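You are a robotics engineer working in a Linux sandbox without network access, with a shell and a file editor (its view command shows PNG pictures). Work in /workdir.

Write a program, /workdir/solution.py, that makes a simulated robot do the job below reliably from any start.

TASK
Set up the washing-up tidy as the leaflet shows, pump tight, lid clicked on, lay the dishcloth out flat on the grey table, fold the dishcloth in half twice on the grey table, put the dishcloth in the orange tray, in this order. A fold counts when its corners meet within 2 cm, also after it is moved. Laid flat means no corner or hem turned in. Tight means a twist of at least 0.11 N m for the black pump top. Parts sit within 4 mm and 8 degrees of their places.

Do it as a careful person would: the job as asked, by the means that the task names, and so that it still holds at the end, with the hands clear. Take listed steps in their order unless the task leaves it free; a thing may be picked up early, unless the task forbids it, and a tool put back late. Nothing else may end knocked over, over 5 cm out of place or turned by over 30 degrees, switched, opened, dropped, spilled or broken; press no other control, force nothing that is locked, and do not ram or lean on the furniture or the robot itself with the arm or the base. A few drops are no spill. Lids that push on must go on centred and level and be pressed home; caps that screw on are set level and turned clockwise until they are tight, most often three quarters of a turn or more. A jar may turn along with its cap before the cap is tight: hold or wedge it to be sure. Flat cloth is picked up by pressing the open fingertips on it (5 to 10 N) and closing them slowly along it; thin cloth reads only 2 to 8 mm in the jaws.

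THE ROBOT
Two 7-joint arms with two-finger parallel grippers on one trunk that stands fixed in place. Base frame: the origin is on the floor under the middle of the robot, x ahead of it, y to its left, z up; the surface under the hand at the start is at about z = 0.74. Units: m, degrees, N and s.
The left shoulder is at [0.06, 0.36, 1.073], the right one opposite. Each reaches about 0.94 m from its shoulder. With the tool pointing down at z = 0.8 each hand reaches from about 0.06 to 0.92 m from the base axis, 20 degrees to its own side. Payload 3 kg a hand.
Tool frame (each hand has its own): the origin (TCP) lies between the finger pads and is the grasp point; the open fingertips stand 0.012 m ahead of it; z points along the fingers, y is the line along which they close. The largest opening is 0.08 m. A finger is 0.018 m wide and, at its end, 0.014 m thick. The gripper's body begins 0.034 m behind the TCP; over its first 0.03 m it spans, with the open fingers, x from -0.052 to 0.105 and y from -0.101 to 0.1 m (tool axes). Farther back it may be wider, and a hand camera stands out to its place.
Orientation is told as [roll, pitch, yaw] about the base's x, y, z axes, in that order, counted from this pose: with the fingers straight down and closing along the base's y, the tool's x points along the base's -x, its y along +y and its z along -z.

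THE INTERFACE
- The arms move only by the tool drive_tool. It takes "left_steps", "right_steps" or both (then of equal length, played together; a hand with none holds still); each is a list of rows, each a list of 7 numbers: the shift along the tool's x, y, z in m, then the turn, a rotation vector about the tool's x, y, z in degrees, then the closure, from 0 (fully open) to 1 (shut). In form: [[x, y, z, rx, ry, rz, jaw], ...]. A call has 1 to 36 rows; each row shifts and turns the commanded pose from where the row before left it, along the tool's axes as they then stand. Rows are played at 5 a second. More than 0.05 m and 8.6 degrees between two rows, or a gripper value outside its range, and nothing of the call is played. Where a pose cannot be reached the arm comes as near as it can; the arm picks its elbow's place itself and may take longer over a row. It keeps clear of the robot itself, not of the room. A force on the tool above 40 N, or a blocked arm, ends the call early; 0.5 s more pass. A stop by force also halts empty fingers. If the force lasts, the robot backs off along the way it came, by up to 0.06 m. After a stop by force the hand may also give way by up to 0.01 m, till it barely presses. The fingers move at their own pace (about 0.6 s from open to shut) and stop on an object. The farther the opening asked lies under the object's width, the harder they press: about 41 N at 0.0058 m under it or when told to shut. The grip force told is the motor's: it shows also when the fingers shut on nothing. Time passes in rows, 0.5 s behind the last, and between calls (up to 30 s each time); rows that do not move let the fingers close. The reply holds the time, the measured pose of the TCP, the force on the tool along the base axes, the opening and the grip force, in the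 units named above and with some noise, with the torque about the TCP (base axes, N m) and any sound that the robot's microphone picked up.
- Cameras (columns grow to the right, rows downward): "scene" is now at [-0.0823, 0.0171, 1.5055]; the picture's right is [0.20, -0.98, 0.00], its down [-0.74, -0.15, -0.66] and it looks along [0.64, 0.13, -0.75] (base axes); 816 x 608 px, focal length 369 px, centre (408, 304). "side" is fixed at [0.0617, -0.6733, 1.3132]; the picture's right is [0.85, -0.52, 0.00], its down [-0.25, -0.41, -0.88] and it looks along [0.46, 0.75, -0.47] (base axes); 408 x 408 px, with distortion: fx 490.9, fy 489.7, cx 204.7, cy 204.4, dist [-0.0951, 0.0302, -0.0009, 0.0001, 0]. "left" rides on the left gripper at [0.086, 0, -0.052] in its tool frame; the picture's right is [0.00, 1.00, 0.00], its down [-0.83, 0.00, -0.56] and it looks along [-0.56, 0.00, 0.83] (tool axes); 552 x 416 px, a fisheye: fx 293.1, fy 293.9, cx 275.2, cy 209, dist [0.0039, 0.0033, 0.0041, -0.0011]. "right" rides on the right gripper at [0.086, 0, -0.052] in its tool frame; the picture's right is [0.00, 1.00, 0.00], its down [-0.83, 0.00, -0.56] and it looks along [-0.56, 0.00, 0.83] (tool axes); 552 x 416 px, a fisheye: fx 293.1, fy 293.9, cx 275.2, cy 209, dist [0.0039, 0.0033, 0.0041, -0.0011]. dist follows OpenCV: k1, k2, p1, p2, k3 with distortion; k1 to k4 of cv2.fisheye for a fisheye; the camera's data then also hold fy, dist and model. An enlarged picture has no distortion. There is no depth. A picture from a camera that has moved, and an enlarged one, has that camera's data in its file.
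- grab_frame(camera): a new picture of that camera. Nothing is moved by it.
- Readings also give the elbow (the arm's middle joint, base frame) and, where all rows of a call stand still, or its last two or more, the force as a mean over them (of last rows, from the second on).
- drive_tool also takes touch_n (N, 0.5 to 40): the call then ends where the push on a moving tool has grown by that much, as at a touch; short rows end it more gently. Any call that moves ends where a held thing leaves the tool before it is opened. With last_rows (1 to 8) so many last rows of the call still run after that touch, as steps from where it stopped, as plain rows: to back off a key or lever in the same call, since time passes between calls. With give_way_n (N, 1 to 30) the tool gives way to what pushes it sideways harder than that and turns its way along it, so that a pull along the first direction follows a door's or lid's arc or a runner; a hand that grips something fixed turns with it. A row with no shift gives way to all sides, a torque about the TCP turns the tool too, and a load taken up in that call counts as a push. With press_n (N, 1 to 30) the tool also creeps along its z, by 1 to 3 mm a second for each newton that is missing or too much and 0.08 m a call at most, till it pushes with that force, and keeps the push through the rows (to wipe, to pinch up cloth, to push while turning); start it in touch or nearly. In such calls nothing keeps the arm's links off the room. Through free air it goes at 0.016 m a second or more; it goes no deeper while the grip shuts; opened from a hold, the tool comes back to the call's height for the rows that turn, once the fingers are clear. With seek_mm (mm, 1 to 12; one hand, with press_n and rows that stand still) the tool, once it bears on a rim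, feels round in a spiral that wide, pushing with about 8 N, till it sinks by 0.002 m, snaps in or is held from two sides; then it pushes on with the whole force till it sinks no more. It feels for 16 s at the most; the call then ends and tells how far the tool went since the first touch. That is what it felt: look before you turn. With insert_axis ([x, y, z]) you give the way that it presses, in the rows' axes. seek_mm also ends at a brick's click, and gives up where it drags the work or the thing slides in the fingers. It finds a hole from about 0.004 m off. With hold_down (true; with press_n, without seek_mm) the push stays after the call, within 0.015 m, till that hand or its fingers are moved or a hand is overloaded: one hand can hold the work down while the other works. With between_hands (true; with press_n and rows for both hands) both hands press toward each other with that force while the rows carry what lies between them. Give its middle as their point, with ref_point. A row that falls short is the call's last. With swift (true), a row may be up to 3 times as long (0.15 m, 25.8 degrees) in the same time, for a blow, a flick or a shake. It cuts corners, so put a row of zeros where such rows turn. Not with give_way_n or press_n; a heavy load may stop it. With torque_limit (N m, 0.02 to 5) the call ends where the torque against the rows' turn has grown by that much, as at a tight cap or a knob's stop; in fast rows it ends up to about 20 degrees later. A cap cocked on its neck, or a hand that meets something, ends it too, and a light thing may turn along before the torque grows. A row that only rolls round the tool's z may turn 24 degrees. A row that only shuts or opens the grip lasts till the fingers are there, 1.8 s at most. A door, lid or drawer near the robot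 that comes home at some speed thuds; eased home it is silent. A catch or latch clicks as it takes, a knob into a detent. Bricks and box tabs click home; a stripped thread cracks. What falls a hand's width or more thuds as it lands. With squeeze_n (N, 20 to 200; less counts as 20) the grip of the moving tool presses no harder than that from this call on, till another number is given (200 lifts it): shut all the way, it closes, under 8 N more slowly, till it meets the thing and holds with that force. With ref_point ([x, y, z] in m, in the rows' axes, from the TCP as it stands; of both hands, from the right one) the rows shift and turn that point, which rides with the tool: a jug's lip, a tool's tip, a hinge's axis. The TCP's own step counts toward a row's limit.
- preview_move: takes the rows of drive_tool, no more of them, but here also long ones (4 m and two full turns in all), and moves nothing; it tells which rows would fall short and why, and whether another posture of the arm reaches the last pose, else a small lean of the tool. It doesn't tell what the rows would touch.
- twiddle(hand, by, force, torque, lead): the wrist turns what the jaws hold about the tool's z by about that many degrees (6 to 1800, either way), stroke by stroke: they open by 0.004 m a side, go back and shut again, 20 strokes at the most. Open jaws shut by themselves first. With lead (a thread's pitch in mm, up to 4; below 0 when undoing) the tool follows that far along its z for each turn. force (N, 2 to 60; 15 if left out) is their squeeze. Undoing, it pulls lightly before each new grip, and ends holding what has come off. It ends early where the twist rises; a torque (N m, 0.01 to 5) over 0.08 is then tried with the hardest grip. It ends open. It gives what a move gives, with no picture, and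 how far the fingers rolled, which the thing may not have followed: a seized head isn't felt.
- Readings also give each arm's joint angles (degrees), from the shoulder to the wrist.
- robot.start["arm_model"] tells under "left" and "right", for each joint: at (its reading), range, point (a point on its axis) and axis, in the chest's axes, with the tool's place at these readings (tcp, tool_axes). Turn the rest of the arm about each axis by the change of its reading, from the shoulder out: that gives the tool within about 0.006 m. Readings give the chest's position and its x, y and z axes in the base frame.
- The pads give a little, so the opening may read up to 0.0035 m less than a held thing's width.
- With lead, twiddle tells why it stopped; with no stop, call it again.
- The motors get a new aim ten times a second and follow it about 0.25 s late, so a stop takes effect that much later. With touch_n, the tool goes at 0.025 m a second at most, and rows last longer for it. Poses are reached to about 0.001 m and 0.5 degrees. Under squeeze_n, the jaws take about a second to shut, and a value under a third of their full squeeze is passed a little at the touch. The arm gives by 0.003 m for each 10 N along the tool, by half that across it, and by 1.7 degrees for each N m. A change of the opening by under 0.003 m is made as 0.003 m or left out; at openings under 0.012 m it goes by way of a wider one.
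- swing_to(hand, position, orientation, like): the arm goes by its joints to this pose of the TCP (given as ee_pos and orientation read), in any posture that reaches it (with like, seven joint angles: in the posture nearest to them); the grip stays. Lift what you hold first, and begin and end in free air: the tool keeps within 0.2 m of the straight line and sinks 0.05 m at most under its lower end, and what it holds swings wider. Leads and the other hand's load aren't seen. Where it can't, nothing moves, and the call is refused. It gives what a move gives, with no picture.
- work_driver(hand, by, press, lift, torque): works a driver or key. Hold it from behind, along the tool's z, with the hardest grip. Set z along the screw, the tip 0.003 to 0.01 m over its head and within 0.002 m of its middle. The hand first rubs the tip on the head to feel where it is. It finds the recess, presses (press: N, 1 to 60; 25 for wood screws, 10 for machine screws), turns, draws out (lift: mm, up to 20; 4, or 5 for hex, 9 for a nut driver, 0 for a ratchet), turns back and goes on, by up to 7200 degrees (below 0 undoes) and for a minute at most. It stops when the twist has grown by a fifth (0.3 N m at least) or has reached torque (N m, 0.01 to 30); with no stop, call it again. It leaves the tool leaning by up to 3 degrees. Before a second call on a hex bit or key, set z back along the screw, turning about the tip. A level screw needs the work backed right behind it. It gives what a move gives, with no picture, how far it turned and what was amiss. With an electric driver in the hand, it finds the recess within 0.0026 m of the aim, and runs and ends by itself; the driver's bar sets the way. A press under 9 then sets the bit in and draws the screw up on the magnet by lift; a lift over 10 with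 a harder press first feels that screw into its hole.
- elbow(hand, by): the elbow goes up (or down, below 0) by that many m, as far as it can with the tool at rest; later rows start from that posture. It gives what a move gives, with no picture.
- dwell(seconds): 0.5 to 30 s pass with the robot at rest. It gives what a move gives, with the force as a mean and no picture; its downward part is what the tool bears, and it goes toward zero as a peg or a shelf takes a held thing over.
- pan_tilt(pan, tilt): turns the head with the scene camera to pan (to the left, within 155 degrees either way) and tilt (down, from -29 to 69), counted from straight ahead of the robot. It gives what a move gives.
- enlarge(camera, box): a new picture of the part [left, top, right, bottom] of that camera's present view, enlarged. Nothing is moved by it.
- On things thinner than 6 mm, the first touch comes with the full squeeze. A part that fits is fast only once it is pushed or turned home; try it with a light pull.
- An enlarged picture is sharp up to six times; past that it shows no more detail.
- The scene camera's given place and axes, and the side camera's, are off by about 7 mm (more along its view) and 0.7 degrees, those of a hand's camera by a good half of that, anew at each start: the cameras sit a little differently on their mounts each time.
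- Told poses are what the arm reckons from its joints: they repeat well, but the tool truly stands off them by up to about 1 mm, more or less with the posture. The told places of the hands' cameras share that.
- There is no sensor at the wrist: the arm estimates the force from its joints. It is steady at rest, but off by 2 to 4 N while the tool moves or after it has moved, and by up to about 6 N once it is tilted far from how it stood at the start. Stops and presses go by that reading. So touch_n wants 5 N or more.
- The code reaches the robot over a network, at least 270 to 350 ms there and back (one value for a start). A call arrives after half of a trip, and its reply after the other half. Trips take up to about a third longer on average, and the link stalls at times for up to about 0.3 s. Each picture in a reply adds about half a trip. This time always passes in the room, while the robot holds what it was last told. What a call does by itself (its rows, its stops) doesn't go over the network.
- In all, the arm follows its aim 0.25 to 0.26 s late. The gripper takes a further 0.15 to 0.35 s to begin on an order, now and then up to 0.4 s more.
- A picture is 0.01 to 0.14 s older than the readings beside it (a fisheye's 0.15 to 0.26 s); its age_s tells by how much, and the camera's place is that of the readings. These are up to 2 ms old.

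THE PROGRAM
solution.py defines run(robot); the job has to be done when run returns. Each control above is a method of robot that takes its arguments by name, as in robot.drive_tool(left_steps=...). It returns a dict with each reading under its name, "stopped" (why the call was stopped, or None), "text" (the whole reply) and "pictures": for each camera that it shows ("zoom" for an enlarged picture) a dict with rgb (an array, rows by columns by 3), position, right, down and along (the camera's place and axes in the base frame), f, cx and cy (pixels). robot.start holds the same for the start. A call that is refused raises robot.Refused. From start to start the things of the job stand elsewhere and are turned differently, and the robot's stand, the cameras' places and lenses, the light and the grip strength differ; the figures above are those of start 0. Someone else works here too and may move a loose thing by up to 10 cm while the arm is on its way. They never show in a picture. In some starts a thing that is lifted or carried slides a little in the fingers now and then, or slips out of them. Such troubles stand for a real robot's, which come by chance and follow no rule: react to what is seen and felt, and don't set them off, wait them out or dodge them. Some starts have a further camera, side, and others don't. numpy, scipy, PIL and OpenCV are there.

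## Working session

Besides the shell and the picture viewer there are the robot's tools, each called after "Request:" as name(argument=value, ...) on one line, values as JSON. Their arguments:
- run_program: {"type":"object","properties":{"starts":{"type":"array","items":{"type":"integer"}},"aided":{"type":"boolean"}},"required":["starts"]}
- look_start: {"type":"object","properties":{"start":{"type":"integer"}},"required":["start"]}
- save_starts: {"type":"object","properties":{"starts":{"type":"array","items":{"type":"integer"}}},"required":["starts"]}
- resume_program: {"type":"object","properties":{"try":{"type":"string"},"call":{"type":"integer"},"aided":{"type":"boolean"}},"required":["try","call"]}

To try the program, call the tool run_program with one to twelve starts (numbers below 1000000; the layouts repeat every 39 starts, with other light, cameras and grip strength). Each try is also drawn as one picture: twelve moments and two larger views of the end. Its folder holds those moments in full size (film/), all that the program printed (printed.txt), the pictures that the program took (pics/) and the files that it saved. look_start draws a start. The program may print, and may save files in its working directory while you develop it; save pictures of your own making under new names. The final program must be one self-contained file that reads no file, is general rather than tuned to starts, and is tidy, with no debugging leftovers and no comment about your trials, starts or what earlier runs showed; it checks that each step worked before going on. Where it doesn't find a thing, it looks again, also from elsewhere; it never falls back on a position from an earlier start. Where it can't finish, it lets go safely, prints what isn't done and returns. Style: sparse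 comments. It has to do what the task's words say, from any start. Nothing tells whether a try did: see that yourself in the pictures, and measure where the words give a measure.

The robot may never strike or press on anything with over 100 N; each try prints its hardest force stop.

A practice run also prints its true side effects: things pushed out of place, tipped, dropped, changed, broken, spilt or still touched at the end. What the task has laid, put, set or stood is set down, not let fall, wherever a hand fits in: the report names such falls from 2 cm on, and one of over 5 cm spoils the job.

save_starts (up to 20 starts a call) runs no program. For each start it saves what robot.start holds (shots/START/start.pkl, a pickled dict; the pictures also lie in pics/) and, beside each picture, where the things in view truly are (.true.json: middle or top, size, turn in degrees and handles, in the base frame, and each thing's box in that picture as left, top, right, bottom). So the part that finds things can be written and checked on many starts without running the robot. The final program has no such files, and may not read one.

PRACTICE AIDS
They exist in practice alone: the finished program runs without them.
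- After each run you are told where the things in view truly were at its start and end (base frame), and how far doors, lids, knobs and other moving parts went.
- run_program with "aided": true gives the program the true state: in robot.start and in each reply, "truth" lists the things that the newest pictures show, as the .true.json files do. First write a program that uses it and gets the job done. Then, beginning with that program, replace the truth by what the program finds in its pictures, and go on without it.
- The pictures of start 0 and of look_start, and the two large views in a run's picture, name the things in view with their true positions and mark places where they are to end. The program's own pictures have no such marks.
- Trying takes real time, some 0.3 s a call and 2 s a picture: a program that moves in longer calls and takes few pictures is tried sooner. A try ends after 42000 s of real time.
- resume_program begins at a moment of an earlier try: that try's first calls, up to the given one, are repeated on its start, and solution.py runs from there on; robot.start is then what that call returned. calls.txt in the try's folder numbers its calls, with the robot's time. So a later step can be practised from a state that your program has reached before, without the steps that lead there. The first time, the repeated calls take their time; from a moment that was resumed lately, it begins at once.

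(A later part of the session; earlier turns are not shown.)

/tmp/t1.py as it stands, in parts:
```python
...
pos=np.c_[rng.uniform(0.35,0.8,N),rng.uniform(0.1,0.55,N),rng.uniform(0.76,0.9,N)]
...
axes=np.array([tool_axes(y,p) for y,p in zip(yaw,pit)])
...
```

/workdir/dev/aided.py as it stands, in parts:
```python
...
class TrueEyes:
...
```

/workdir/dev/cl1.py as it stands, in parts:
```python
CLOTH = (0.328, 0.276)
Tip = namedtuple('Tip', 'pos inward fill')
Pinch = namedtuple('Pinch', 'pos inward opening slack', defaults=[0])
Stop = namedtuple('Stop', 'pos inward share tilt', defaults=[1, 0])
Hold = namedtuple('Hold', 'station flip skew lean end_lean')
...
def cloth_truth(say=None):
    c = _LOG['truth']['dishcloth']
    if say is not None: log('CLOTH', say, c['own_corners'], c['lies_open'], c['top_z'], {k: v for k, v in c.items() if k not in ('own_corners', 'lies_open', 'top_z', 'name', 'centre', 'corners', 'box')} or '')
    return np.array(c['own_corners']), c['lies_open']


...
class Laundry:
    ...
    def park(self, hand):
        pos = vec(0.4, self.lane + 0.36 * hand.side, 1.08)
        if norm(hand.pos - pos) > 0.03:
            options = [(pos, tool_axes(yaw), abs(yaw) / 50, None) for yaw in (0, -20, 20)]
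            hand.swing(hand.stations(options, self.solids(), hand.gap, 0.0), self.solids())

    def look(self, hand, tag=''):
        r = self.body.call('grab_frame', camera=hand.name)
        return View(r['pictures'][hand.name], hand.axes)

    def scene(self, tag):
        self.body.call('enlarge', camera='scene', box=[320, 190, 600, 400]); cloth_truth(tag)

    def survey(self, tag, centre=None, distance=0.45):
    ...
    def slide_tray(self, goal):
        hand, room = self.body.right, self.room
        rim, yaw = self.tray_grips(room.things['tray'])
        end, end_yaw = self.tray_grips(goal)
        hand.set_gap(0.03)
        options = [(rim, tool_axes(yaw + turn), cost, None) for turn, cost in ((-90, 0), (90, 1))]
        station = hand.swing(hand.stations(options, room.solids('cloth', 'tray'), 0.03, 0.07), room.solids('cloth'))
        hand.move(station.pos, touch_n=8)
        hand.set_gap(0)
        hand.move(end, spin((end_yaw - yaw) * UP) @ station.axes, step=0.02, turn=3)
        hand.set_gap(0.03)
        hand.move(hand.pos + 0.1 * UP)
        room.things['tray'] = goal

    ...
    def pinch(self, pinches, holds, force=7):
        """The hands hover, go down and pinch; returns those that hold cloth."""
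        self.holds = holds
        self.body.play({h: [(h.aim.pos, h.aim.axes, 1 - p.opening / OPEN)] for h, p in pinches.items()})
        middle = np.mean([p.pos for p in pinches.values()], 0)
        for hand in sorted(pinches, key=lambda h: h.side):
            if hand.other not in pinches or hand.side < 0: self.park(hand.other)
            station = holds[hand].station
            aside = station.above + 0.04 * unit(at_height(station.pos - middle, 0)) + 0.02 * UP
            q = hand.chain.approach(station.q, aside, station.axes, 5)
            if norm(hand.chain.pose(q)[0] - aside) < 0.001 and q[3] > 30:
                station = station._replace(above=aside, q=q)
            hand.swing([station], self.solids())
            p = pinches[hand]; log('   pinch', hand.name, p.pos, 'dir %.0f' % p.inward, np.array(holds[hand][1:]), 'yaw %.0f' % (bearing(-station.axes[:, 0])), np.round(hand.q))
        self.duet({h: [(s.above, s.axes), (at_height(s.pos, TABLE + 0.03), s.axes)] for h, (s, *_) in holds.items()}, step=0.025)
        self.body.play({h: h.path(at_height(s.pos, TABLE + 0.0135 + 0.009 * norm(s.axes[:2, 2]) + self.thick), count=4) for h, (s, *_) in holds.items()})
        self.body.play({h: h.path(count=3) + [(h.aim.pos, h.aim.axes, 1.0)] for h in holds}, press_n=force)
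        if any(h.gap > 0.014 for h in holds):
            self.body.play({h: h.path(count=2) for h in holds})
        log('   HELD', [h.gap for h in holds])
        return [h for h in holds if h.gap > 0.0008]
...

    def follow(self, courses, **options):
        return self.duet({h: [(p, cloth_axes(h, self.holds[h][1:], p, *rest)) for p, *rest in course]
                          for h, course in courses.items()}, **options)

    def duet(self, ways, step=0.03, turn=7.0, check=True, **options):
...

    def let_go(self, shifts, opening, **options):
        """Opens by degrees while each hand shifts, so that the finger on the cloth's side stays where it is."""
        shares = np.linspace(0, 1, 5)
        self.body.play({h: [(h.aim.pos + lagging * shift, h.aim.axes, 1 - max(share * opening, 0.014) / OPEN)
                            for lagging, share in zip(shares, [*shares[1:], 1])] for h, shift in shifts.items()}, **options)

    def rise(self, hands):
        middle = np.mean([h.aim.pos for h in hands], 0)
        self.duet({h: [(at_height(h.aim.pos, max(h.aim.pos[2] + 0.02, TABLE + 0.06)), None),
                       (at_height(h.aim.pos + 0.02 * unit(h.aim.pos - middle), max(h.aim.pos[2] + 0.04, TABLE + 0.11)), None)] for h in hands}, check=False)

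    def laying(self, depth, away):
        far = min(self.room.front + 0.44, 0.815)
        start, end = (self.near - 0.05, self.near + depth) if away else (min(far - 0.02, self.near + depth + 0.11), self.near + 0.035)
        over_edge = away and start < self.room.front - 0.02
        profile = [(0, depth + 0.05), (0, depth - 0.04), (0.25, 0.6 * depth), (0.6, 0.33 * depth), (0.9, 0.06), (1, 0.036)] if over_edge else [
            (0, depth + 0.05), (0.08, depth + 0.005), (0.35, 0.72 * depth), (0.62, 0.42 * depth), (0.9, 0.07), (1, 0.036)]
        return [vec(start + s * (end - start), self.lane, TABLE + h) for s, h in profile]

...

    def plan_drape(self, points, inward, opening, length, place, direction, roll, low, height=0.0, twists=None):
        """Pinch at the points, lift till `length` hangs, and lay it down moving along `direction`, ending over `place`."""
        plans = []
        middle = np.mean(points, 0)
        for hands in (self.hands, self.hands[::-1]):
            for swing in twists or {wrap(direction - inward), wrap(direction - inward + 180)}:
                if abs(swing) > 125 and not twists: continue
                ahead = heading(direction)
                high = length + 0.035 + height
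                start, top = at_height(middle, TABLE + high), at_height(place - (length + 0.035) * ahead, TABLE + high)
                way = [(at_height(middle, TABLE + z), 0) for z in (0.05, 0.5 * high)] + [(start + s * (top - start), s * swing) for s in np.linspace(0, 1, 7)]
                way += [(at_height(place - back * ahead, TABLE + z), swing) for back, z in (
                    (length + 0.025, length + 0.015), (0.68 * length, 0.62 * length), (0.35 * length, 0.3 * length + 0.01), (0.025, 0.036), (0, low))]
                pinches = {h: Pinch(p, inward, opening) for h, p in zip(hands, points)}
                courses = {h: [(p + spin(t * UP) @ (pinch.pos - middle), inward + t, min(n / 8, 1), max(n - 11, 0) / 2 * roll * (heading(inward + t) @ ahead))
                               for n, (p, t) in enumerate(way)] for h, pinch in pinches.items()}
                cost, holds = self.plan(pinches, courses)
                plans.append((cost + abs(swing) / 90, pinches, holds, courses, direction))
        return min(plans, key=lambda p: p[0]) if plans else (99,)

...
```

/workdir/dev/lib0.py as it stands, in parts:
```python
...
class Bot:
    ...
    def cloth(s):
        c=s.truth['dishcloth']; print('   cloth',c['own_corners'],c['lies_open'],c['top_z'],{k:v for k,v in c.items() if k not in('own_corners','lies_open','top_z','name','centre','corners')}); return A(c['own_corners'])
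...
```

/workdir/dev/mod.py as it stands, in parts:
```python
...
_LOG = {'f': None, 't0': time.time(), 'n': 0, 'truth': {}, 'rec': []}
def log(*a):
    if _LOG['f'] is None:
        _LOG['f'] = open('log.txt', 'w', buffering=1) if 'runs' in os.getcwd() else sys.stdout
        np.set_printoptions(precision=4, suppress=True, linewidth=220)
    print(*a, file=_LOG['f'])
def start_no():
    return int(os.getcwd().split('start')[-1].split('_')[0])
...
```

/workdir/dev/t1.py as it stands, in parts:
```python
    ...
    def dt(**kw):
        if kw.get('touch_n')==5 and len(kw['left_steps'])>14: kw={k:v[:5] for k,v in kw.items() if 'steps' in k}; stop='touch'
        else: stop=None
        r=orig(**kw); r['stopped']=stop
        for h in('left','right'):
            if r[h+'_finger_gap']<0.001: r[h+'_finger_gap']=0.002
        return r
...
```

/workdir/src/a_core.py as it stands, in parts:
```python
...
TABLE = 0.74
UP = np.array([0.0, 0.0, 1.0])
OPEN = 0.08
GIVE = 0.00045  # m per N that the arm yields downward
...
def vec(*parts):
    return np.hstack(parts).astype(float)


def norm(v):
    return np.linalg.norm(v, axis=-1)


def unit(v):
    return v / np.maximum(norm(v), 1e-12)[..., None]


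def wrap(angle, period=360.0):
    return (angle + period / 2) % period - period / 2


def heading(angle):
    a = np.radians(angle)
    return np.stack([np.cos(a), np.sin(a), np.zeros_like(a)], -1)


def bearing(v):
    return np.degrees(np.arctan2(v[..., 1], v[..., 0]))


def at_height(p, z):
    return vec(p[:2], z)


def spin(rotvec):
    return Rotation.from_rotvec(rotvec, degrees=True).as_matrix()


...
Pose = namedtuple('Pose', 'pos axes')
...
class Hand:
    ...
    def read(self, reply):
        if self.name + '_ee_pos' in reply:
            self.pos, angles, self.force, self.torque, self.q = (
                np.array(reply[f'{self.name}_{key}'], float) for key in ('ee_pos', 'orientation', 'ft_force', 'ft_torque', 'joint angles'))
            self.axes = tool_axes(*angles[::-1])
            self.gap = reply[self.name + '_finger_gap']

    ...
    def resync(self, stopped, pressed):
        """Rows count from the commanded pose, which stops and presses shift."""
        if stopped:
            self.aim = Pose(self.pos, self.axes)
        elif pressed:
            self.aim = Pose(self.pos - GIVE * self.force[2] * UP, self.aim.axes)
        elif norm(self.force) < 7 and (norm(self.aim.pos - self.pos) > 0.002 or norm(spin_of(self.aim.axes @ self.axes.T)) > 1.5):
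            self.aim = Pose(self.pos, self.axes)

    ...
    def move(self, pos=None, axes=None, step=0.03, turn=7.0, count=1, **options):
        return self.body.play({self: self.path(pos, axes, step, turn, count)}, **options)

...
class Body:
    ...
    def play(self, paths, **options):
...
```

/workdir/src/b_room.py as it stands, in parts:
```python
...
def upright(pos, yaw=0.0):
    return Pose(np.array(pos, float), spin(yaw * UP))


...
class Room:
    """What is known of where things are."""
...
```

```bash
cd /workdir; python3 - <<'EOF'
s=open('dev/cl1.py').read()
s=s.replace("CLOTH = (0.328, 0.276)","CLOTH = (0.33, 0.275)")
s=s.replace("Stop = namedtuple(","""# A way to take a corner: its place down the side hem and along the held one, closing direction, opening, where the cloth leaves the jaws,
# the step back that lays the flap out, and the shift and pull as the jaws open.
Nip = namedtuple('Nip', 'down along angle opening foot jog shift pull')
NIPS = {'bis': Nip(0.014, 0.014, 45, 0.036, (0.027, 0.027), 0, 0.022, 0.004),
        'cross': Nip(0.022, 0.022, -45, 0.046, (0.022, 0.03), 0, 0, 0.004),
        'hem1': Nip(0.028, 0.014, 0, 0.058, (0.057, 0.018), 0, 0.03, 0.008),
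        'hem2': Nip(0.055, 0.014, 0, 0.058, (0.084, 0.018), 0.022, 0.03, 0.04)}
Stop = namedtuple(""")
# tray path
s=s.replace("        hand.move(end, spin((end_yaw - yaw) * UP) @ station.axes, step=0.02, turn=3)\n",
"""        axes = spin((end_yaw - yaw) * UP) @ station.axes
        if end[0] > rim[0]: self.duet({hand: [(vec(rim[0], end[1], rim[2]), axes), (end, axes)]}, step=0.025, turn=4)
        else: self.duet({hand: [(vec(end[0], rim[1], rim[2]), station.axes), (end, axes)]}, step=0.025, turn=4)
""")
a=s.index("        self.duet({h: [(s.above, s.axes), (at_height(s.pos, TABLE + 0.03)"); b=s.index("    def follow(self")
s=s[:a]+'''        self.duet({h: [(s.above, s.axes), (at_height(s.pos, TABLE + 0.034), s.axes), (at_height(s.pos, TABLE + 0.026), s.axes)] for h, (s, *_) in holds.items()}, step=0.025)
        self.bear({h: s.pos for h, (s, *_) in holds.items()}, force)
        count = 8 if self.slow else 1
        self.body.play({h: [(h.aim.pos, h.aim.axes, 1 - (0.014 + share * (p.opening - 0.014)) * (share > 0) / OPEN) for share in np.linspace(1, 0, count + 1)[1:]] for h, p in pinches.items()})
        if any(h.gap > 0.012 for h in holds):
            self.body.play({h: h.path(count=2) for h in holds})
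        log('   HELD', [(h.name[0], h.gap) for h in holds])
        return [h for h in holds if h.gap > 0.0012]
    thick = 0
    slow = False

    def bear(self, places, force):
        """Sets the fingertips down at these places till each hand bears on the table with about that force."""
        rest = {h: h.force[2] for h in places}
        heights = {h: TABLE + 0.0135 + 0.009 * norm(h.axes[:2, 2]) + self.thick - GIVE * force * 0.7 for h in places}
        for attempt in range(4):
            ways = {h: h.path(at_height(p, heights[h]), count=1 if attempt else 4) for h, p in places.items()}
            self.body.play({h: way + way[-1:] for h, way in ways.items()})
            for h in places: h.aim = Pose(at_height(h.aim.pos, h.aim.pos[2]), h.aim.axes)
            missing = {h: force - (h.force[2] - rest[h] + (h.pos[2] - heights[h]) / GIVE) / 2 for h in places}
            log('   bear', [(round(h.force[2] - rest[h], 1), round((h.pos[2] - heights[h]) / GIVE, 1)) for h in places])
            if max(np.abs(list(missing.values()))) < 0.3 * force + 0.5:
                break
            heights = {h: heights[h] - GIVE * missing[h] for h in places}

'''+s[b:]
a=s.index("    def let_go(self"); b=s.index("    def rise(self")
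s=s[:a]+'''    def let_go(self, shifts, openings, pulls=None):
        """Opens by degrees while each hand shifts, so that the finger on the cloth's side stays where it is."""
        shares = np.linspace(0, 1, 6)
        paths = {h: [(h.aim.pos + lagging * shift, h.aim.axes, 1 - max(share * openings[h], 0.014) / OPEN)
                     for lagging, share in zip(shares, [*shares[1:], 1])] for h, shift in shifts.items()}
        if pulls:
            for h, path in paths.items():
                path += [(path[-1][0] + s * pulls[h], *path[-1][1:]) for s in np.linspace(0, 1, 5)]
        self.body.play(paths)

'''+s[b:]
a=s.index("    def laying(self"); b=s.index("    def plan_drape(self")
s=s[:a]+'''    def laying(self, depth, foot, away):
        """Way of the hands that lays down a cloth of this depth, held `foot` from its hem."""
        hanging, far = depth - foot, min(self.room.front + 0.44, 0.815)
        first = max(self.room.front + 0.015, self.near - 0.03)
        start, end = (first, first + hanging + 0.03) if away else (min(far - 0.01, self.near + depth + 0.06), self.near + 0.015 + foot)
        profile = [(0, hanging + 0.06), (0.06, hanging + 0.01), (0.33, 0.72 * hanging), (0.6, 0.43 * hanging), (0.88, 0.07), (1, 0.036 + 0.012 * (foot > 0.07))]
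        return [vec(start + s * (end - start), self.lane, TABLE + h) for s, h in profile]

    def plan_spread(self, tips, nips, centre, edge):
        left, right = self.hands
        across = at_height(tips[0].pos - tips[1].pos, 0)
        swing = wrap(90 - bearing(across))
        if abs(swing) > 115:
            return 99, None
        away = (centre - tips[0].pos) @ np.cross(across, UP) < 0
        nips, pinches, senses = dict(zip(self.hands, nips)), {}, {}
        for hand, tip in zip(self.hands, tips):
            nip, senses[hand] = nips[hand], hand.side * (1 if away else -1)
            down = bearing(tip.inward) - 45 * senses[hand]
            pinches[hand] = Pinch(tip.pos + nip.down * heading(down) + nip.along * heading(down + 90 * senses[hand]), down + senses[hand] * nip.angle, nip.opening, self.slack)
        across = pinches[left].pos - pinches[right].pos
        middle, span = at_height(pinches[right].pos + across / 2, TABLE + 0.1), norm(across)
        way = self.laying(sum(CLOTH) - edge, np.mean([n.foot[0] for n in nips.values()]), away)
        top = vec(np.clip(way[0][0], self.near + 0.08, 0.68), self.lane + 0.015, 1.1)
        closing, lifts, courses = {}, {}, {}
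        for hand, pinch in pinches.items():
            turn = swing + wrap(180 * away + senses[hand] * nips[hand].angle - pinch.inward - swing)
            closing[hand] = pinch.inward + turn
            arm = hand.side * unit(across) / 2
            lifts[hand] = [(middle - 0.03 * UP + arm * max(0.92 * span, 0.19), pinch.inward, 0)] + [
                (middle + s * (top - middle) + spin(s * wrap(90 - bearing(across)) * UP) @ arm * max(0.92 * span, 0.205), pinch.inward + s * turn, s) for s in np.linspace(0, 1, 9)[1:]]
            out = vec(0, hand.side * (edge / 2 - nips[hand].foot[1]), 0)
            courses[hand] = lifts[hand] + [(p + out, closing[hand], 1) for p in [top, *way, at_height(way[-1] + nips[hand].shift * heading(180 * (not away)), TABLE + 0.02)]]
        cost, holds = self.plan(pinches, courses)
        return cost + 2 * (not away), (pinches, holds, lifts, top, closing, away, nips)
    slack = 20

    def give_up(self, pinches):
        self.let_go({h: np.zeros(3) for h in pinches}, {h: p.opening for h, p in pinches.items()}); self.rise(list(pinches))

    def spread(self, plan):
        left, right = self.hands
        pinches, holds, lifts, top, closing, away, nips = plan
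        if len(self.pinch(pinches, holds, 8)) < 2:
            return self.give_up(pinches)
        if norm(left.pos - right.pos) < 0.19:
            self.duet({h: [(h.pos + 0.015 * UP, None)] for h in pinches}, check=False)
            if self.follow({h: lift[:1] for h, lift in lifts.items()}, step=0.005, touch_n=7)['stopped']:
                log('   TOO SHORT'); return self.give_up(pinches)
        else:
            self.follow({h: lift[:1] for h, lift in lifts.items()})
        self.follow({h: lift[1:] for h, lift in lifts.items()}, step=0.048, turn=8.4)
        if min(left.gap, right.gap) > 0.0008:
            self.duet({h: [(top + vec(0, 0.21 * h.side, 0), None)] for h in pinches}, step=0.0035, touch_n=5, check=False)
        span = norm(left.pos - right.pos)
        edge = span + sum(n.foot[1] for n in nips.values())
        log('   SPAN %.3f edge %.3f' % (span, edge), 'away' if away else 'toward'); self.scene('hang')
        depth = 0.24 if edge > 0.375 else CLOTH[1] if edge > 0.305 else CLOTH[0]
        ahead = heading(180 * (not away))
        way = self.laying(depth, np.mean([n.foot[0] for n in nips.values()]), away)
        self.follow({h: [(p + vec(0, (span / 2 - 0.002) * h.side, 0), closing[h], 1) for p in way] for h in pinches}, step=0.03)
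        for h in pinches: self.look(h)
        cloth_truth('laid')
        self.bear({h: h.aim.pos + nips[h].jog * heading(closing[h]) for h in pinches}, 4)
        self.let_go({h: -nips[h].shift * heading(closing[h]) for h in pinches}, {h: nips[h].opening + 0.002 for h in pinches},
                    {h: (nips[h].pull + 0.006) * ahead + vec(0, 0.003 * h.side, 0) for h in pinches})
        for h in pinches: self.look(h)
        self.rise(self.hands)

'''+s[b:]
a=s.index("    def plan_drape(self")
s=s[:a]+'''    def plan_drape(self, points, inward, opening, length, place, direction, roll, low, shift=0.0, height=0.0, twists=None, run_up=0.03):
        """Pinch at the points, lift till `length` hangs, and lay it down moving along `direction`, ending over `place`."""
        plans = []
        middle = np.mean(points, 0)
        for hands in (self.hands, self.hands[::-1]):
            for swing in twists or {wrap(direction - inward), wrap(direction - inward + 180)}:
                if abs(swing) > 125 and not twists: continue
                ahead = heading(direction)
                offset = -shift * heading(direction - swing)
                high = length + 0.04 + height
                start, top = at_height(middle, TABLE + high), at_height(place - (length + run_up) * ahead, TABLE + high)
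                way = [(at_height(middle + offset, TABLE + z), 0) for z in (0.05, 0.5 * high)] + [(start + s * (top - start), s * swing) for s in np.linspace(0, 1, 7)]
                way += [(at_height(place - back * ahead, TABLE + z), swing) for back, z in (
                    (length + run_up - 0.005, length + 0.02), (0.68 * length, 0.62 * length + 0.005), (0.35 * length, 0.3 * length + low - 0.01), (0.02, low + 0.01), (0, low))]
                pinches = {h: Pinch(p + offset, inward, opening) for h, p in zip(hands, points)}
                courses = {h: [(p + spin(t * UP) @ (point - middle), inward + t, min(n / 8, 1), max(n - 10, 0) / 3 * roll * (heading(inward + t) @ ahead))
                               for n, (p, t) in enumerate(way)] for h, point in zip(hands, points)}
                cost, holds = self.plan(pinches, courses)
                plans.append((cost + abs(swing) / 90, pinches, holds, courses, direction))
        return min(plans, key=lambda p: p[0]) if plans else (99,)

    def drape(self, plan, force, least=0.0012, undo=False):
        cost, pinches, holds, courses, direction = plan
        hands, ahead = list(pinches), heading(direction)
        self.pinch(pinches, holds, force)
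        if min(h.gap for h in hands) < least:
            self.give_up(pinches); return False
        self.follow({h: c[:9] for h, c in courses.items()}, step=0.025)
        self.scene('hang')
        self.follow({h: c[9:] for h, c in courses.items()}, step=0.02)
        for h in hands: self.look(h)
        cloth_truth('laid')
        if undo:
            self.bear({h: h.aim.pos for h in hands}, 4)
        self.let_go({h: (0.02 if undo else 0.016) * ahead for h in hands}, {h: 0.04 if undo else 0.03 for h in hands})
        self.rise(hands)
        return True


def fake_quad(q, stage): return q


def spread_of(C): return norm(C[:, None] - C).max()


def run(robot):
    body, room = Body(robot), Room()
    eyes = TrueEyes(body, room)
    k = STARTS.index(start_no())
    try:
        job = Laundry(body, room)
        job.park(body.left); job.park(body.right); eyes.look('scene')
        home = room.things['tray']
        job.slide_tray(upright((min(room.front + 0.45, 0.825) + 0.12, room.wall - 0.459 - 0.335, TABLE), 90))
        centre = room.cloth[:, :3].mean(0)
        job.slow = k % 2 == 1
        misses, passes, used = 0, 0, set()
        for attempt in range(7):
            outline = job.survey('pass%d' % attempt, centre if passes == 0 else None)
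            C, op = cloth_truth()
            log('RESULT pass', passes, op, norm(C - np.roll(C, 1, 0)).round(3), (C[:, 2] * 1000 - 741).round())
            if passes >= 2 and op >= 0.98 or passes >= 3 and op >= 0.94 or passes == 4 or attempt == 6: break
            tips = outline.tips()
            which = [int(norm((C - t.pos)[:, :2]).argmin()) if norm((C - t.pos)[:, :2]).min() < 0.022 else None for t in tips]
            style = ['corner', 'hem1', 'hem2'][k % 3] if op > 0.75 else ['corner', 'hem1'][(k // 2 + misses) % 2]
            names = [style if style != 'corner' else 'bis' if w in (1, 3) else 'cross' for w in which]
            job.slack = 10 if op > 0.75 else 25
            pairs = []
            for i, a in enumerate(tips):
                for j, b in enumerate(tips[:i]):
                    d = norm(a.pos - b.pos)
                    score = (which[i] is not None) + (which[j] is not None) + 2 * d - 4 * abs(a.fill - 0.25) - 4 * abs(b.fill - 0.25)
                    edge = CLOTH[1]
                    if None not in (which[i], which[j]):
                        score += {0: -3, 1: 2, 2: 0, 3: 2}[abs(which[i] - which[j])]
                        if {which[i], which[j]} in ({0, 3}, {1, 2}): edge = CLOTH[0]
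                        score -= 30 * (C[which[i], 2] + C[which[j], 2] - 2 * TABLE) + 0.3 * len({which[i], which[j]} & used)
                    if d > 0.15: pairs.append((score, i, j, edge))
            pairs.sort(reverse=True)
            plans = []
            for score, i, j, edge in pairs[:4]:
                for order in ((i, j), (j, i)):
                    cost, plan = job.plan_spread([tips[n] for n in order], [NIPS[names[n]] for n in order], outline.centre, edge)
                    if plan: log('   option', [(which[n], names[n]) for n in order], 'score %.2f cost %.1f' % (score, cost))
                    if plan and plan[1]: plans.append((cost - 12 * score, [(which[n], names[n]) for n in order], plan))
                if plans and min(p[0] for p in plans) + 12 * score < 12: break
            _, chosen, plan = min(plans, key=lambda p: p[0])
            log('CHOSEN', chosen)
            n = _LOG['n']; job.spread(plan)
            if _LOG['n'] - n > 18 and job.hands[0].pos[2] < 1: passes += 1; used = {c[0] for c in chosen}
            else: misses += 1
        if op < 0.85: return

        # fold 1
        opening, shift = [(0.058, 0), (0.044, 0.0035), (0.058, 0.0035)][k // 2 % 3]
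        roll, low = 0, 0.022
        for attempt in range(2):
            quad = fake_quad(outline.quad(), 0)
            mids = (quad + np.roll(quad, -1, 0)) / 2
            i = int(norm(mids[1] - mids[3]) < norm(mids[0] - mids[2]))
            a, b = mids[i], mids[i + 2]; half = norm(mids[1 - i] - mids[3 - i]) / 2
            u = unit(b - a)
            plans = []
            for direction in (70, -70, 110, -110):
                place = vec(job.near + 0.17, job.lane + 0.02, TABLE) + (half / 2 - opening / 2) * heading(direction)
                plans.append(job.plan_drape([a + 0.02 * u, b - 0.02 * u], bearing(u) + 90, opening, half - opening / 2, place, direction, roll, low, shift))
            log('   fold1 options', [round(p[0], 1) for p in plans])
            plan = min(plans, key=lambda p: p[0])
            if job.drape(plan, 8): break
            outline = job.survey('missed'); opening += 0.012
        else: return
        outline = job.survey('fold1', distance=0.38); C, op = cloth_truth()
        first = plan[4]
        D = norm(C[:, None] - C) + np.eye(4)
        log('RESULT fold1', k, (opening, shift), first, D.min(1).round(3), op, _LOG['truth']['dishcloth']['top_z'])

        # fold 2
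        opening, force = [(0.058, 8), (0.068, 8), (0.078, 8), (0.058, 5)][k // 3]
        roll, low, shift = [(0, 0.021, 0), (0, 0.024, 0.007), (25, 0.034, 0)][k % 3]
        for attempt in range(3):
            quad = fake_quad(outline.quad(), (1, first))
            mids = (quad + np.roll(quad, -1, 0)) / 2
            i = int(norm(mids[1] - mids[3]) < norm(mids[0] - mids[2]))
            a, b = sorted((mids[i], mids[i + 2]), key=lambda p: p @ heading(first)); half = norm(mids[1 - i] - mids[3 - i]) / 2
            u = unit(b - a)
            points = [a + 0.016 * u, b - 0.024 * u]
            job.thick = 0.002
            plans = []
            for direction in (0, 180):
                place = vec(job.near + 0.15, job.lane + 0.09, TABLE) + (half / 2 - opening / 2) * heading(direction)
                plans.append(job.plan_drape(points, bearing(u) + 90, opening, half - opening / 2, place, direction, roll, low, shift))
            log('   fold2 options', [round(p[0], 1) for p in plans])
            plan = min(plans, key=lambda p: p[0])
            if job.drape(plan, force, 0.0031 if attempt < 2 else 0.001): break
            outline = job.survey('missed', distance=0.38); opening = [0.066, 0.056][attempt % 2]; force = 11
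        else: return
        outline = job.survey('fold2', place, distance=0.34); C, op = cloth_truth()
        log('RESULT fold2', k, (opening, force, roll, low, shift), plan[4], '%.3f' % spread_of(C), ((C - C.mean(0))[:, :2] * 1000).round().tolist(), op, _LOG['truth']['dishcloth']['top_z'])

        # carry
        quad = fake_quad(outline.quad(), (2, plan[4]))
        job.slide_tray(home)
        mids = (quad + np.roll(quad, -1, 0)) / 2
        crease = mids[np.argmax(mids @ heading(plan[4]))]
        inward = unit(quad.mean(0) - crease); length = 2 * norm(quad.mean(0) - crease)
        job.thick = 0.005
        centre, opening = [(0.025, 0.058), (0.012, 0.044), (0.03, 0.076)][k // 2 % 3]
        length -= centre + opening / 2 - 0.01
        ahead = max((s * home.axes[:, 1] for s in (1, -1)), key=lambda a: -a @ inward)
        direction = bearing(ahead)
        plan = job.plan_drape([crease + centre * inward], bearing(inward), opening, length, at_height(home.pos + 0.035 * ahead, TABLE), direction, 0, 0.036, height=0.02, twists=[wrap(direction - bearing(-inward))])
        log('   carry cost %.1f' % plan[0])
        if job.drape(plan, 9, undo=k % 2 == 0):
            job.survey('moved', home.pos, distance=0.34); C, op = cloth_truth()
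            log('RESULT moved', k, (centre, opening), '%.3f' % spread_of(C), ((C - C.mean(0))[:, :2] * 1000).round().tolist(), op, _LOG['truth']['dishcloth']['top_z'])
    except Trouble as e:
        log('TROUBLE', e); print('TROUBLE', e)


STARTS = [11, 9, 0, 10, 12, 15, 16, 19, 14, 7, 4, 17]
'''
s=s.replace("            for h in places: h.aim = Pose(at_height(h.aim.pos, h.aim.pos[2]), h.aim.axes)\n","")
open('dev/cl2.py','w').write(s)
c=open('src/a_core.py').read()
c=c.replace("elif norm(self.force) < 7 and (norm(self.aim.pos - self.pos) > 0.002 or","elif norm(self.force) < 7 and (norm(self.aim.pos - self.pos) > 0.005 or")
open('src/a_core.py','w').write(c)
t=open('dev/t1.py').read()
t=t.replace("            if r[h+'_finger_gap']<0.001: r[h+'_finger_gap']=0.002","            if r[h+'_finger_gap']<0.001: r[h+'_finger_gap']=0.004\n            if r[h+'_ee_pos'][2]<0.756: r[h+'_ft_force']=[0,0,12 if r[h+'_finger_gap']>0.01 else 8]")
open('dev/t1.py','w').write(t)
EOF
python3 dev/build.py mod src/a_core.py src/b_room.py src/c_view.py dev/aided.py dev/cl2.py; cd dev/v; python3 ../t1.py 11 9 0 10 12 15 16 19 14 7 4 17 2>&1 | grep -v "^  #\|HELD\|RESULT\|cost 99\|pinch\|bear\|CHOSEN" | cut -c1-200 | paste -sd'|' | sed 's/=====/\n/g; s/  */ /g; s/np.float64//g; s/option//g; s/score//g'
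```

```text
 11| WARN right fine 1.00 room -0.009 [ 8. 51. 2. 89. -2. 40. -79.]|  [(3, 'bis'), (2, 'cross')]  4.38 cost 4.2| SPAN 0.240 edge 0.297 away|  [(0, 'cross'), (1, 'bis')]  4.55 cost 7.0| SPAN 0.258 edge 0.315 toward|  [(0, 'cross'), (1, 'bis')]  4.55 cost 6.9| SPAN 0.258 edge 0.315 toward|  [(0, 'cross'), (1, 'bis')]  4.55 cost 6.9| SPAN 0.258 edge 0.315 toward|  [(0, 'cross'), (1, 'bis')]  4.55 cost 6.9| SPAN 0.258 edge 0.315 toward|  [(0, 'cross'), (1, 'bis')]  4.55 cost 6.9| SPAN 0.258 edge 0.315 toward| fold1 s [(4.2), (3.3), (3.3), (3.6)]| fold2 s [(4.2), (4.1)]| WARN right fine 1.00 room 0.004 [ 52. 21. -17. 155. 52. 8. 78.]| carry cost 23.9| WARN left fine 1.00 room 0.002 [ 53. 53. 2. 83. -2. 44. -39.]|cpu 18.2 sim 308|
 9| WARN right fine 1.00 room -0.008 [ 24. 72. -28. 55. 32. 59. 87.]|  [(3, 'bis'), (2, 'cross')]  4.09 cost 4.3| SPAN 0.240 edge 0.297 away|  [(0, 'hem1'), (1, 'hem1')]  4.55 cost 4.9| SPAN 0.267 edge 0.303 toward|  [(0, 'hem1'), (1, 'hem1')]  4.55 cost 4.9| SPAN 0.267 edge 0.303 toward|  [(0, 'hem1'), (1, 'hem1')]  4.55 cost 4.9| SPAN 0.267 edge 0.303 toward|  [(0, 'hem1'), (1, 'hem1')]  4.55 cost 4.9| SPAN 0.267 edge 0.303 toward|  [(0, 'hem1'), (1, 'hem1')]  4.55 cost 4.9| SPAN 0.267 edge 0.303 toward| fold1 s [(4.1), (3.2), (3.2), (3.9)]| fold2 s [(7.9), (4.4)]| WARN right fine 1.00 room 0.004 [ 14. 28. 1. 135. -1. 16. 103.]| carry cost 24.2| WARN right fine 1.00 room 0.002 [ 18. 34. -4. 119. 5. 27. -83.]|cpu 17.2 sim 304|
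 0| WARN right fine 1.00 room -0.008 [ 27. 76. -32. 49. 35. 63. 91.]|  [(3, 'hem1'), (2, 'hem1')]  4.36 cost 5.0| SPAN 0.240 edge 0.276 away|  [(0, 'hem2'), (1, 'hem2')]  4.55 cost 4.4| SPAN 0.271 edge 0.307 toward|  [(0, 'hem2'), (1, 'hem2')]  4.55 cost 4.3| SPAN 0.271 edge 0.307 toward|  [(0, 'hem2'), (1, 'hem2')]  4.55 cost 4.3| SPAN 0.271 edge 0.307 toward|  [(0, 'hem2'), (1, 'hem2')]  4.55 cost 4.3| SPAN 0.271 edge 0.307 toward|  [(0, 'hem2'), (1, 'hem2')]  4.55 cost 4.3| SPAN 0.271 edge 0.307 toward| fold1 s [(4.0), (3.2), (3.1), (3.6)]| fold2 s [(4.2), (4.2)]| WARN right fine 0.89 room 0.005 [ 28. 22. -1. 149. 2. 9. 121.]| carry cost 23.9| WARN left fine 1.00 room 0.002 [ 47. 51. 2. 86. -3. 43. -45.]|cpu 17.2 sim 296|
 10| WARN right fine 1.00 room -0.008 [ 39. 59. -32. 84. 37. 48. 84.]|  [(3, 'hem1'), (2, 'hem1')]  3.95 cost 6.1| SPAN 0.240 edge 0.276 away|  [(0, 'cross'), (1, 'bis')]  4.55 cost 7.2| SPAN 0.258 edge 0.315 toward|  [(0, 'cross'), (1, 'bis')]  4.55 cost 6.9| SPAN 0.258 edge 0.315 toward|  [(0, 'cross'), (1, 'bis')]  4.55 cost 6.9| SPAN 0.258 edge 0.315 toward|  [(0, 'cross'), (1, 'bis')]  4.55 cost 6.9| SPAN 0.258 edge 0.315 toward|  [(0, 'cross'), (1, 'bis')]  4.55 cost 6.9| SPAN 0.258 edge 0.315 toward| fold1 s [(4.5), (3.7), (3.6), (3.8)]| fold2 s [(4.5), (4.2)]| carry cost 23.8| WARN left fine 1.00 room 0.002 [ 46. 48. 0. 92. -0. 40. -43.]|cpu 13.5 sim 311|
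 12| WARN right fine 1.00 room -0.008 [ 23. 71. -27. 55. 30. 59. 88.]|  [(3, 'bis'), (2, 'cross')]  3.61 cost 32.2|  [(3, 'bis'), (1, 'bis')]  1.45 cost 9.8| SPAN 0.240 edge 0.297 away|  [(0, 'hem1'), (1, 'hem1')]  4.55 cost 4.2| SPAN 0.267 edge 0.303 toward|  [(0, 'hem1'), (1, 'hem1')]  4.55 cost 4.2| SPAN 0.267 edge 0.303 toward|  [(0, 'hem1'), (1, 'hem1')]  4.55 cost 4.2| SPAN 0.267 edge 0.303 toward|  [(0, 'hem1'), (1, 'hem1')]  4.55 cost 4.2| SPAN 0.267 edge 0.303 toward|  [(0, 'hem1'), (1, 'hem1')]  4.55 cost 4.2| SPAN 0.267 edge 0.303 toward| fold1 s [(4.0), (5.6), (3.4), (4.1)]| fold2 s [(4.2), (4.7)]| WARN hands 0.008| WARN right fine 1.00 room 0.004 [ 19. 29. -1. 133. 1. 17. 112.]| carry cost 24.2| WARN right fine 1.00 room 0.002 [ 16. 43. -3. 102. 4. 35. -75.]|cpu 13.2 sim 292|
 15| WARN right fine 1.00 room -0.008 [ 37. 58. -34. 87. 40. 47. 78.]|  [(3, 'bis'), (0, 'cross')]  4.28 cost 13.0|  [(3, 'bis'), (2, 'cross')]  4.26 cost 3.8| SPAN 0.240 edge 0.297 away|  [(0, 'hem2'), (1, 'hem2')]  4.55 cost 6.3| SPAN 0.271 edge 0.307 toward|  [(0, 'hem2'), (1, 'hem2')]  4.55 cost 6.3| SPAN 0.271 edge 0.307 toward|  [(0, 'hem2'), (1, 'hem2')]  4.55 cost 6.3| SPAN 0.271 edge 0.307 toward|  [(0, 'hem2'), (1, 'hem2')]  4.55 cost 6.3| SPAN 0.271 edge 0.307 toward|  [(0, 'hem2'), (1, 'hem2')]  4.55 cost 6.3| SPAN 0.271 edge 0.307 toward| fold1 s [(4.0), (3.1), (3.1), (3.4)]| fold2 s [(4.2), (4.2)]| WARN right fine 1.00 room 0.004 [ 57. 25. -22. 146. 44. 14. 83.]| carry cost 23.8| WARN left fine 1.00 room 0.002 [ 44. 61. 1. 66. -2. 52. -44.]|cpu 17.7 sim 308|
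 16| WARN right fine 1.00 room -0.008 [ 24. 74. -25. 50. 27. 61. 93.]|  [(3, 'hem1'), (2, 'hem1')]  4.41 cost 3.4| SPAN 0.240 edge 0.276 away|  [(0, 'cross'), (1, 'bis')]  4.55 cost 5.0| SPAN 0.258 edge 0.315 toward|  [(0, 'cross'), (1, 'bis')]  4.55 cost 4.9| SPAN 0.258 edge 0.315 toward|  [(0, 'cross'), (1, 'bis')]  4.55 cost 4.9| SPAN 0.258 edge 0.315 toward|  [(0, 'cross'), (1, 'bis')]  4.55 cost 4.9| SPAN 0.258 edge 0.315 toward|  [(0, 'cross'), (1, 'bis')]  4.55 cost 4.9| SPAN 0.258 edge 0.315 toward| fold1 s [(4.0), (3.2), (3.1), (3.6)]| fold2 s [(4.2), (4.2)]| WARN right fine 1.00 room 0.005 [ 20. 34. -1. 124. 1. 22. 114.]| carry cost 24.4| WARN right fine 1.00 room -0.003 [ 18. 49. -4. 90. 5. 41. -73.]|cpu 16.7 sim 288|
 19| WARN right fine 1.00 room -0.008 [ 28. 76. -33. 49. 36. 63. 91.]|  [(3, 'hem1'), (1, 'hem1')]  0.91 cost 11.2| WARN hands 0.005| SPAN 0.240 edge 0.276 toward|  [(3, 'hem1'), (0, 'hem1')]  4.36 cost 7.2|  [(0, 'hem1'), (3, 'hem1')]  4.36 cost 8.3| SPAN 0.305 edge 0.341 toward|  [(3, 'hem1'), (0, 'hem1')]  4.36 cost 7.2|  [(0, 'hem1'), (3, 'hem1')]  4.36 cost 8.3| SPAN 0.305 edge 0.341 toward|  [(3, 'hem1'), (0, 'hem1')]  4.36 cost 7.2|  [(0, 'hem1'), (3, 'hem1')]  4.36 cost 8.3| SPAN 0.305 edge 0.341 toward|  [(3, 'hem1'), (0, 'hem1')]  4.36 cost 7.2|  [(0, 'hem1'), (3, 'hem1')]  4.36 cost 8.3| SPAN 0.305 edge 0.341 toward|  [(3, 'hem1'), (0, 'hem1')]  4.36 cost 7.2|  [(0, 'hem1'), (3, 'hem1')]  4.36 cost 8.3| SPAN 0.305 edge 0.341 toward| fold1 s [(4.0), (3.2), (3.0), (3.5)]| fold2 s [(4.1), (4.4)]| WARN right fine 1.00 room 0.005 [ 18. 26. 4. 141. -8. 13. 96.]| carry cost 24.1| WARN left fine 1.00 room 0.002 [ 41. 57. -1. 74. 1. 49. -28.]|cpu 22.5 sim 321|
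 14| WARN right fine 1.00 room -0.008 [ 9. 68. -2. 57. 2. 56. 98.]|  [(3, 'bis'), (0, 'cross')]  4.28 cost 10.9| WARN hands 0.007| SPAN 0.240 edge 0.297 toward|  [(2, 'hem2'), (1, 'hem2')]  4.66 cost 12.3|  [(1, 'hem2'), (2, 'hem2')]  4.66 cost 6.8| SPAN 0.302 edge 0.338 toward|  [(2, 'hem2'), (1, 'hem2')]  4.66 cost 12.4|  [(1, 'hem2'), (2, 'hem2')]  4.66 cost 6.7| SPAN 0.302 edge 0.338 toward|  [(2, 'hem2'), (1, 'hem2')]  4.66 cost 12.4|  [(1, 'hem2'), (2, 'hem2')]  4.66 cost 6.7| SPAN 0.302 edge 0.338 toward|  [(2, 'hem2'), (1, 'hem2')]  4.66 cost 12.4|  [(1, 'hem2'), (2, 'hem2')]  4.66 cost 6.7| SPAN 0.302 edge 0.338 toward|  [(2, 'hem2'), (1, 'hem2')]  4.66 cost 12.4|  [(1, 'hem2'), (2, 'hem2')]  4.66 cost 6.7| SPAN 0.302 edge 0.338 toward| fold1 s [(4.0), (3.1), (3.1), (3.8)]| fold2 s [(4.2), (4.7)]| WARN right fine 1.00 room 0.004 [ 21. 20. 1. 154. -3. 6. 106.]| carry cost 24.0| WARN left fine 1.00 room 0.002 [ 46. 60. 2. 70. -2. 51. -34.]|cpu 15.8 sim 307|
 7| WARN right fine 1.00 room -0.008 [ 34. 69. -34. 65. 38. 57. 87.]|  [(3, 'bis'), (2, 'cross')]  4.06 cost 9.8| SPAN 0.240 edge 0.297 away|  [(0, 'cross'), (1, 'bis')]  4.55 cost 6.0| SPAN 0.258 edge 0.315 toward|  [(0, 'cross'), (1, 'bis')]  4.55 cost 5.9| SPAN 0.258 edge 0.315 toward|  [(0, 'cross'), (1, 'bis')]  4.55 cost 5.9| SPAN 0.258 edge 0.315 toward|  [(0, 'cross'), (1, 'bis')]  4.55 cost 5.9| SPAN 0.258 edge 0.315 toward|  [(0, 'cross'), (1, 'bis')]  4.55 cost 5.9| SPAN 0.258 edge 0.315 toward| fold1 s [(4.1), (3.3), (3.2), (3.5)]| fold2 s [(4.4), (4.1)]| WARN hands 0.008| WARN hands 0.009| carry cost 24.0| WARN left fine 1.00 room 0.002 [ 48. 51. -2. 87. 3. 43. -26.]|cpu 19.3 sim 319|
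 4| WARN right fine 1.00 room -0.009 [ 15. 78. 1. 38. -1. 64. -74.]|  [(3, 'hem1'), (2, 'hem1')]  4.06 cost 5.3| SPAN 0.240 edge 0.276 away|  [(0, 'hem1'), (1, 'hem1')]  4.55 cost 4.5| SPAN 0.267 edge 0.303 toward|  [(0, 'hem1'), (1, 'hem1')]  4.55 cost 4.3| SPAN 0.267 edge 0.303 toward|  [(0, 'hem1'), (1, 'hem1')]  4.55 cost 4.3| SPAN 0.267 edge 0.303 toward|  [(0, 'hem1'), (1, 'hem1')]  4.55 cost 4.3| SPAN 0.267 edge 0.303 toward|  [(0, 'hem1'), (1, 'hem1')]  4.55 cost 4.3| SPAN 0.267 edge 0.303 toward| fold1 s [(4.2), (3.6), (3.3), (3.6)]| fold2 s [(6.4), (5.6)]| WARN right fine 0.60 room 0.005 [ 41. 30. -1. 133. 2. 18. 135.]| carry cost 23.9| WARN left fine 1.00 room 0.002 [ 38. 40. 2. 108. -3. 32. -55.]|cpu 18.0 sim 298|
 17| WARN right fine 1.00 room -0.008 [ 37. 58. -33. 87. 39. 47. 78.]|  [(3, 'hem1'), (2, 'hem1')]  4.25 cost 3.9| SPAN 0.240 edge 0.276 away|  [(0, 'hem2'), (1, 'hem2')]  4.55 cost 30.9|  [(3, 'hem2'), (0, 'hem2')]  4.36 cost 30.2|  [(0, 'hem2'), (3, 'hem2')]  4.36 cost 28.4|  [(2, 'hem2'), (1, 'hem2')]  4.36 cost 30.4|  [(1, 'hem2'), (2, 'hem2')]  4.36 cost 28.2|  [(3, 'hem2'), (2, 'hem2')]  3.95 cost 3.5| SPAN 0.271 edge 0.307 away|  [(0, 'hem2'), (1, 'hem2')]  4.55 cost 31.0|  [(3, 'hem2'), (0, 'hem2')]  4.36 cost 30.3|  [(0, 'hem2'), (3, 'hem2')]  4.36 cost 28.5|  [(2, 'hem2'), (1, 'hem2')]  4.36 cost 30.5|  [(1, 'hem2'), (2, 'hem2')]  4.36 cost 28.2|  [(3, 'hem2'), (2, 'hem2')]  3.95 cost 3.5| SPAN 0.271 edge 0.307 away|  [(0, 'hem2'), (1, 'hem2')]  4.55 cost 31.0|  [(3, 'hem2'), (0, 'hem2')]  4.36 cost 30.3|  [(0, 'hem2'), (3, 'hem2')]  4.36 cost 28.5|  [(2, 'hem2'), (1, 'hem2')]  4.36 cost 30.5|  [(1, 'hem2'), (2, 'hem2')]  4.36 cost 28.2|  [(3, 'hem2'), (2, 'hem2')]  3.95 cost 3.5| SPAN 0.271 edge 0.307 away|  [(0, 'hem2'), (1, 'hem2')]  4.55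 cost 31.0|  [(3, 'hem2'), (0, 'hem2')]  4.36 cost 30.3|  [(0, 'hem2'), (3, 'hem2')]  4.36 cost 28.5|  [(2, 'hem2'), (1, 'hem2')]  4.36 cost 30.5|  [(1, 'hem2'), (2, 'hem2')]  4.36 cost 28.2|  [(3, 'hem2'), (2, 'hem2')]  3.95 cost 3.5| SPAN 0.271 edge 0.307 away|  [(0, 'hem2'), (1, 'hem2')]  4.55 cost 31.0|  [(3, 'hem2'), (0, 'hem2')]  4.36 cost 30.3|  [(0, 'hem2'), (3, 'hem2')]  4.36 cost 28.5|  [(2, 'hem2'), (1, 'hem2')]  4.36 cost 30.5|  [(1, 'hem2'), (2, 'hem2')]  4.36 cost 28.2|  [(3, 'hem2'), (2, 'hem2')]  3.95 cost 3.5| SPAN 0.271 edge 0.307 away| fold1 s [(13.3), (4.0), (3.9), (4.2)]| fold2 s [(4.9), (27.2)]| WARN right fine 1.00 room 0.005 [ 60. 26. -23. 146. 45. 14. 90.]| carry cost 23.9| WARN left fine 1.00 room 0.002 [ 44. 58. 2. 73. -2. 49. -48.]|cpu 32.0 sim 304
```

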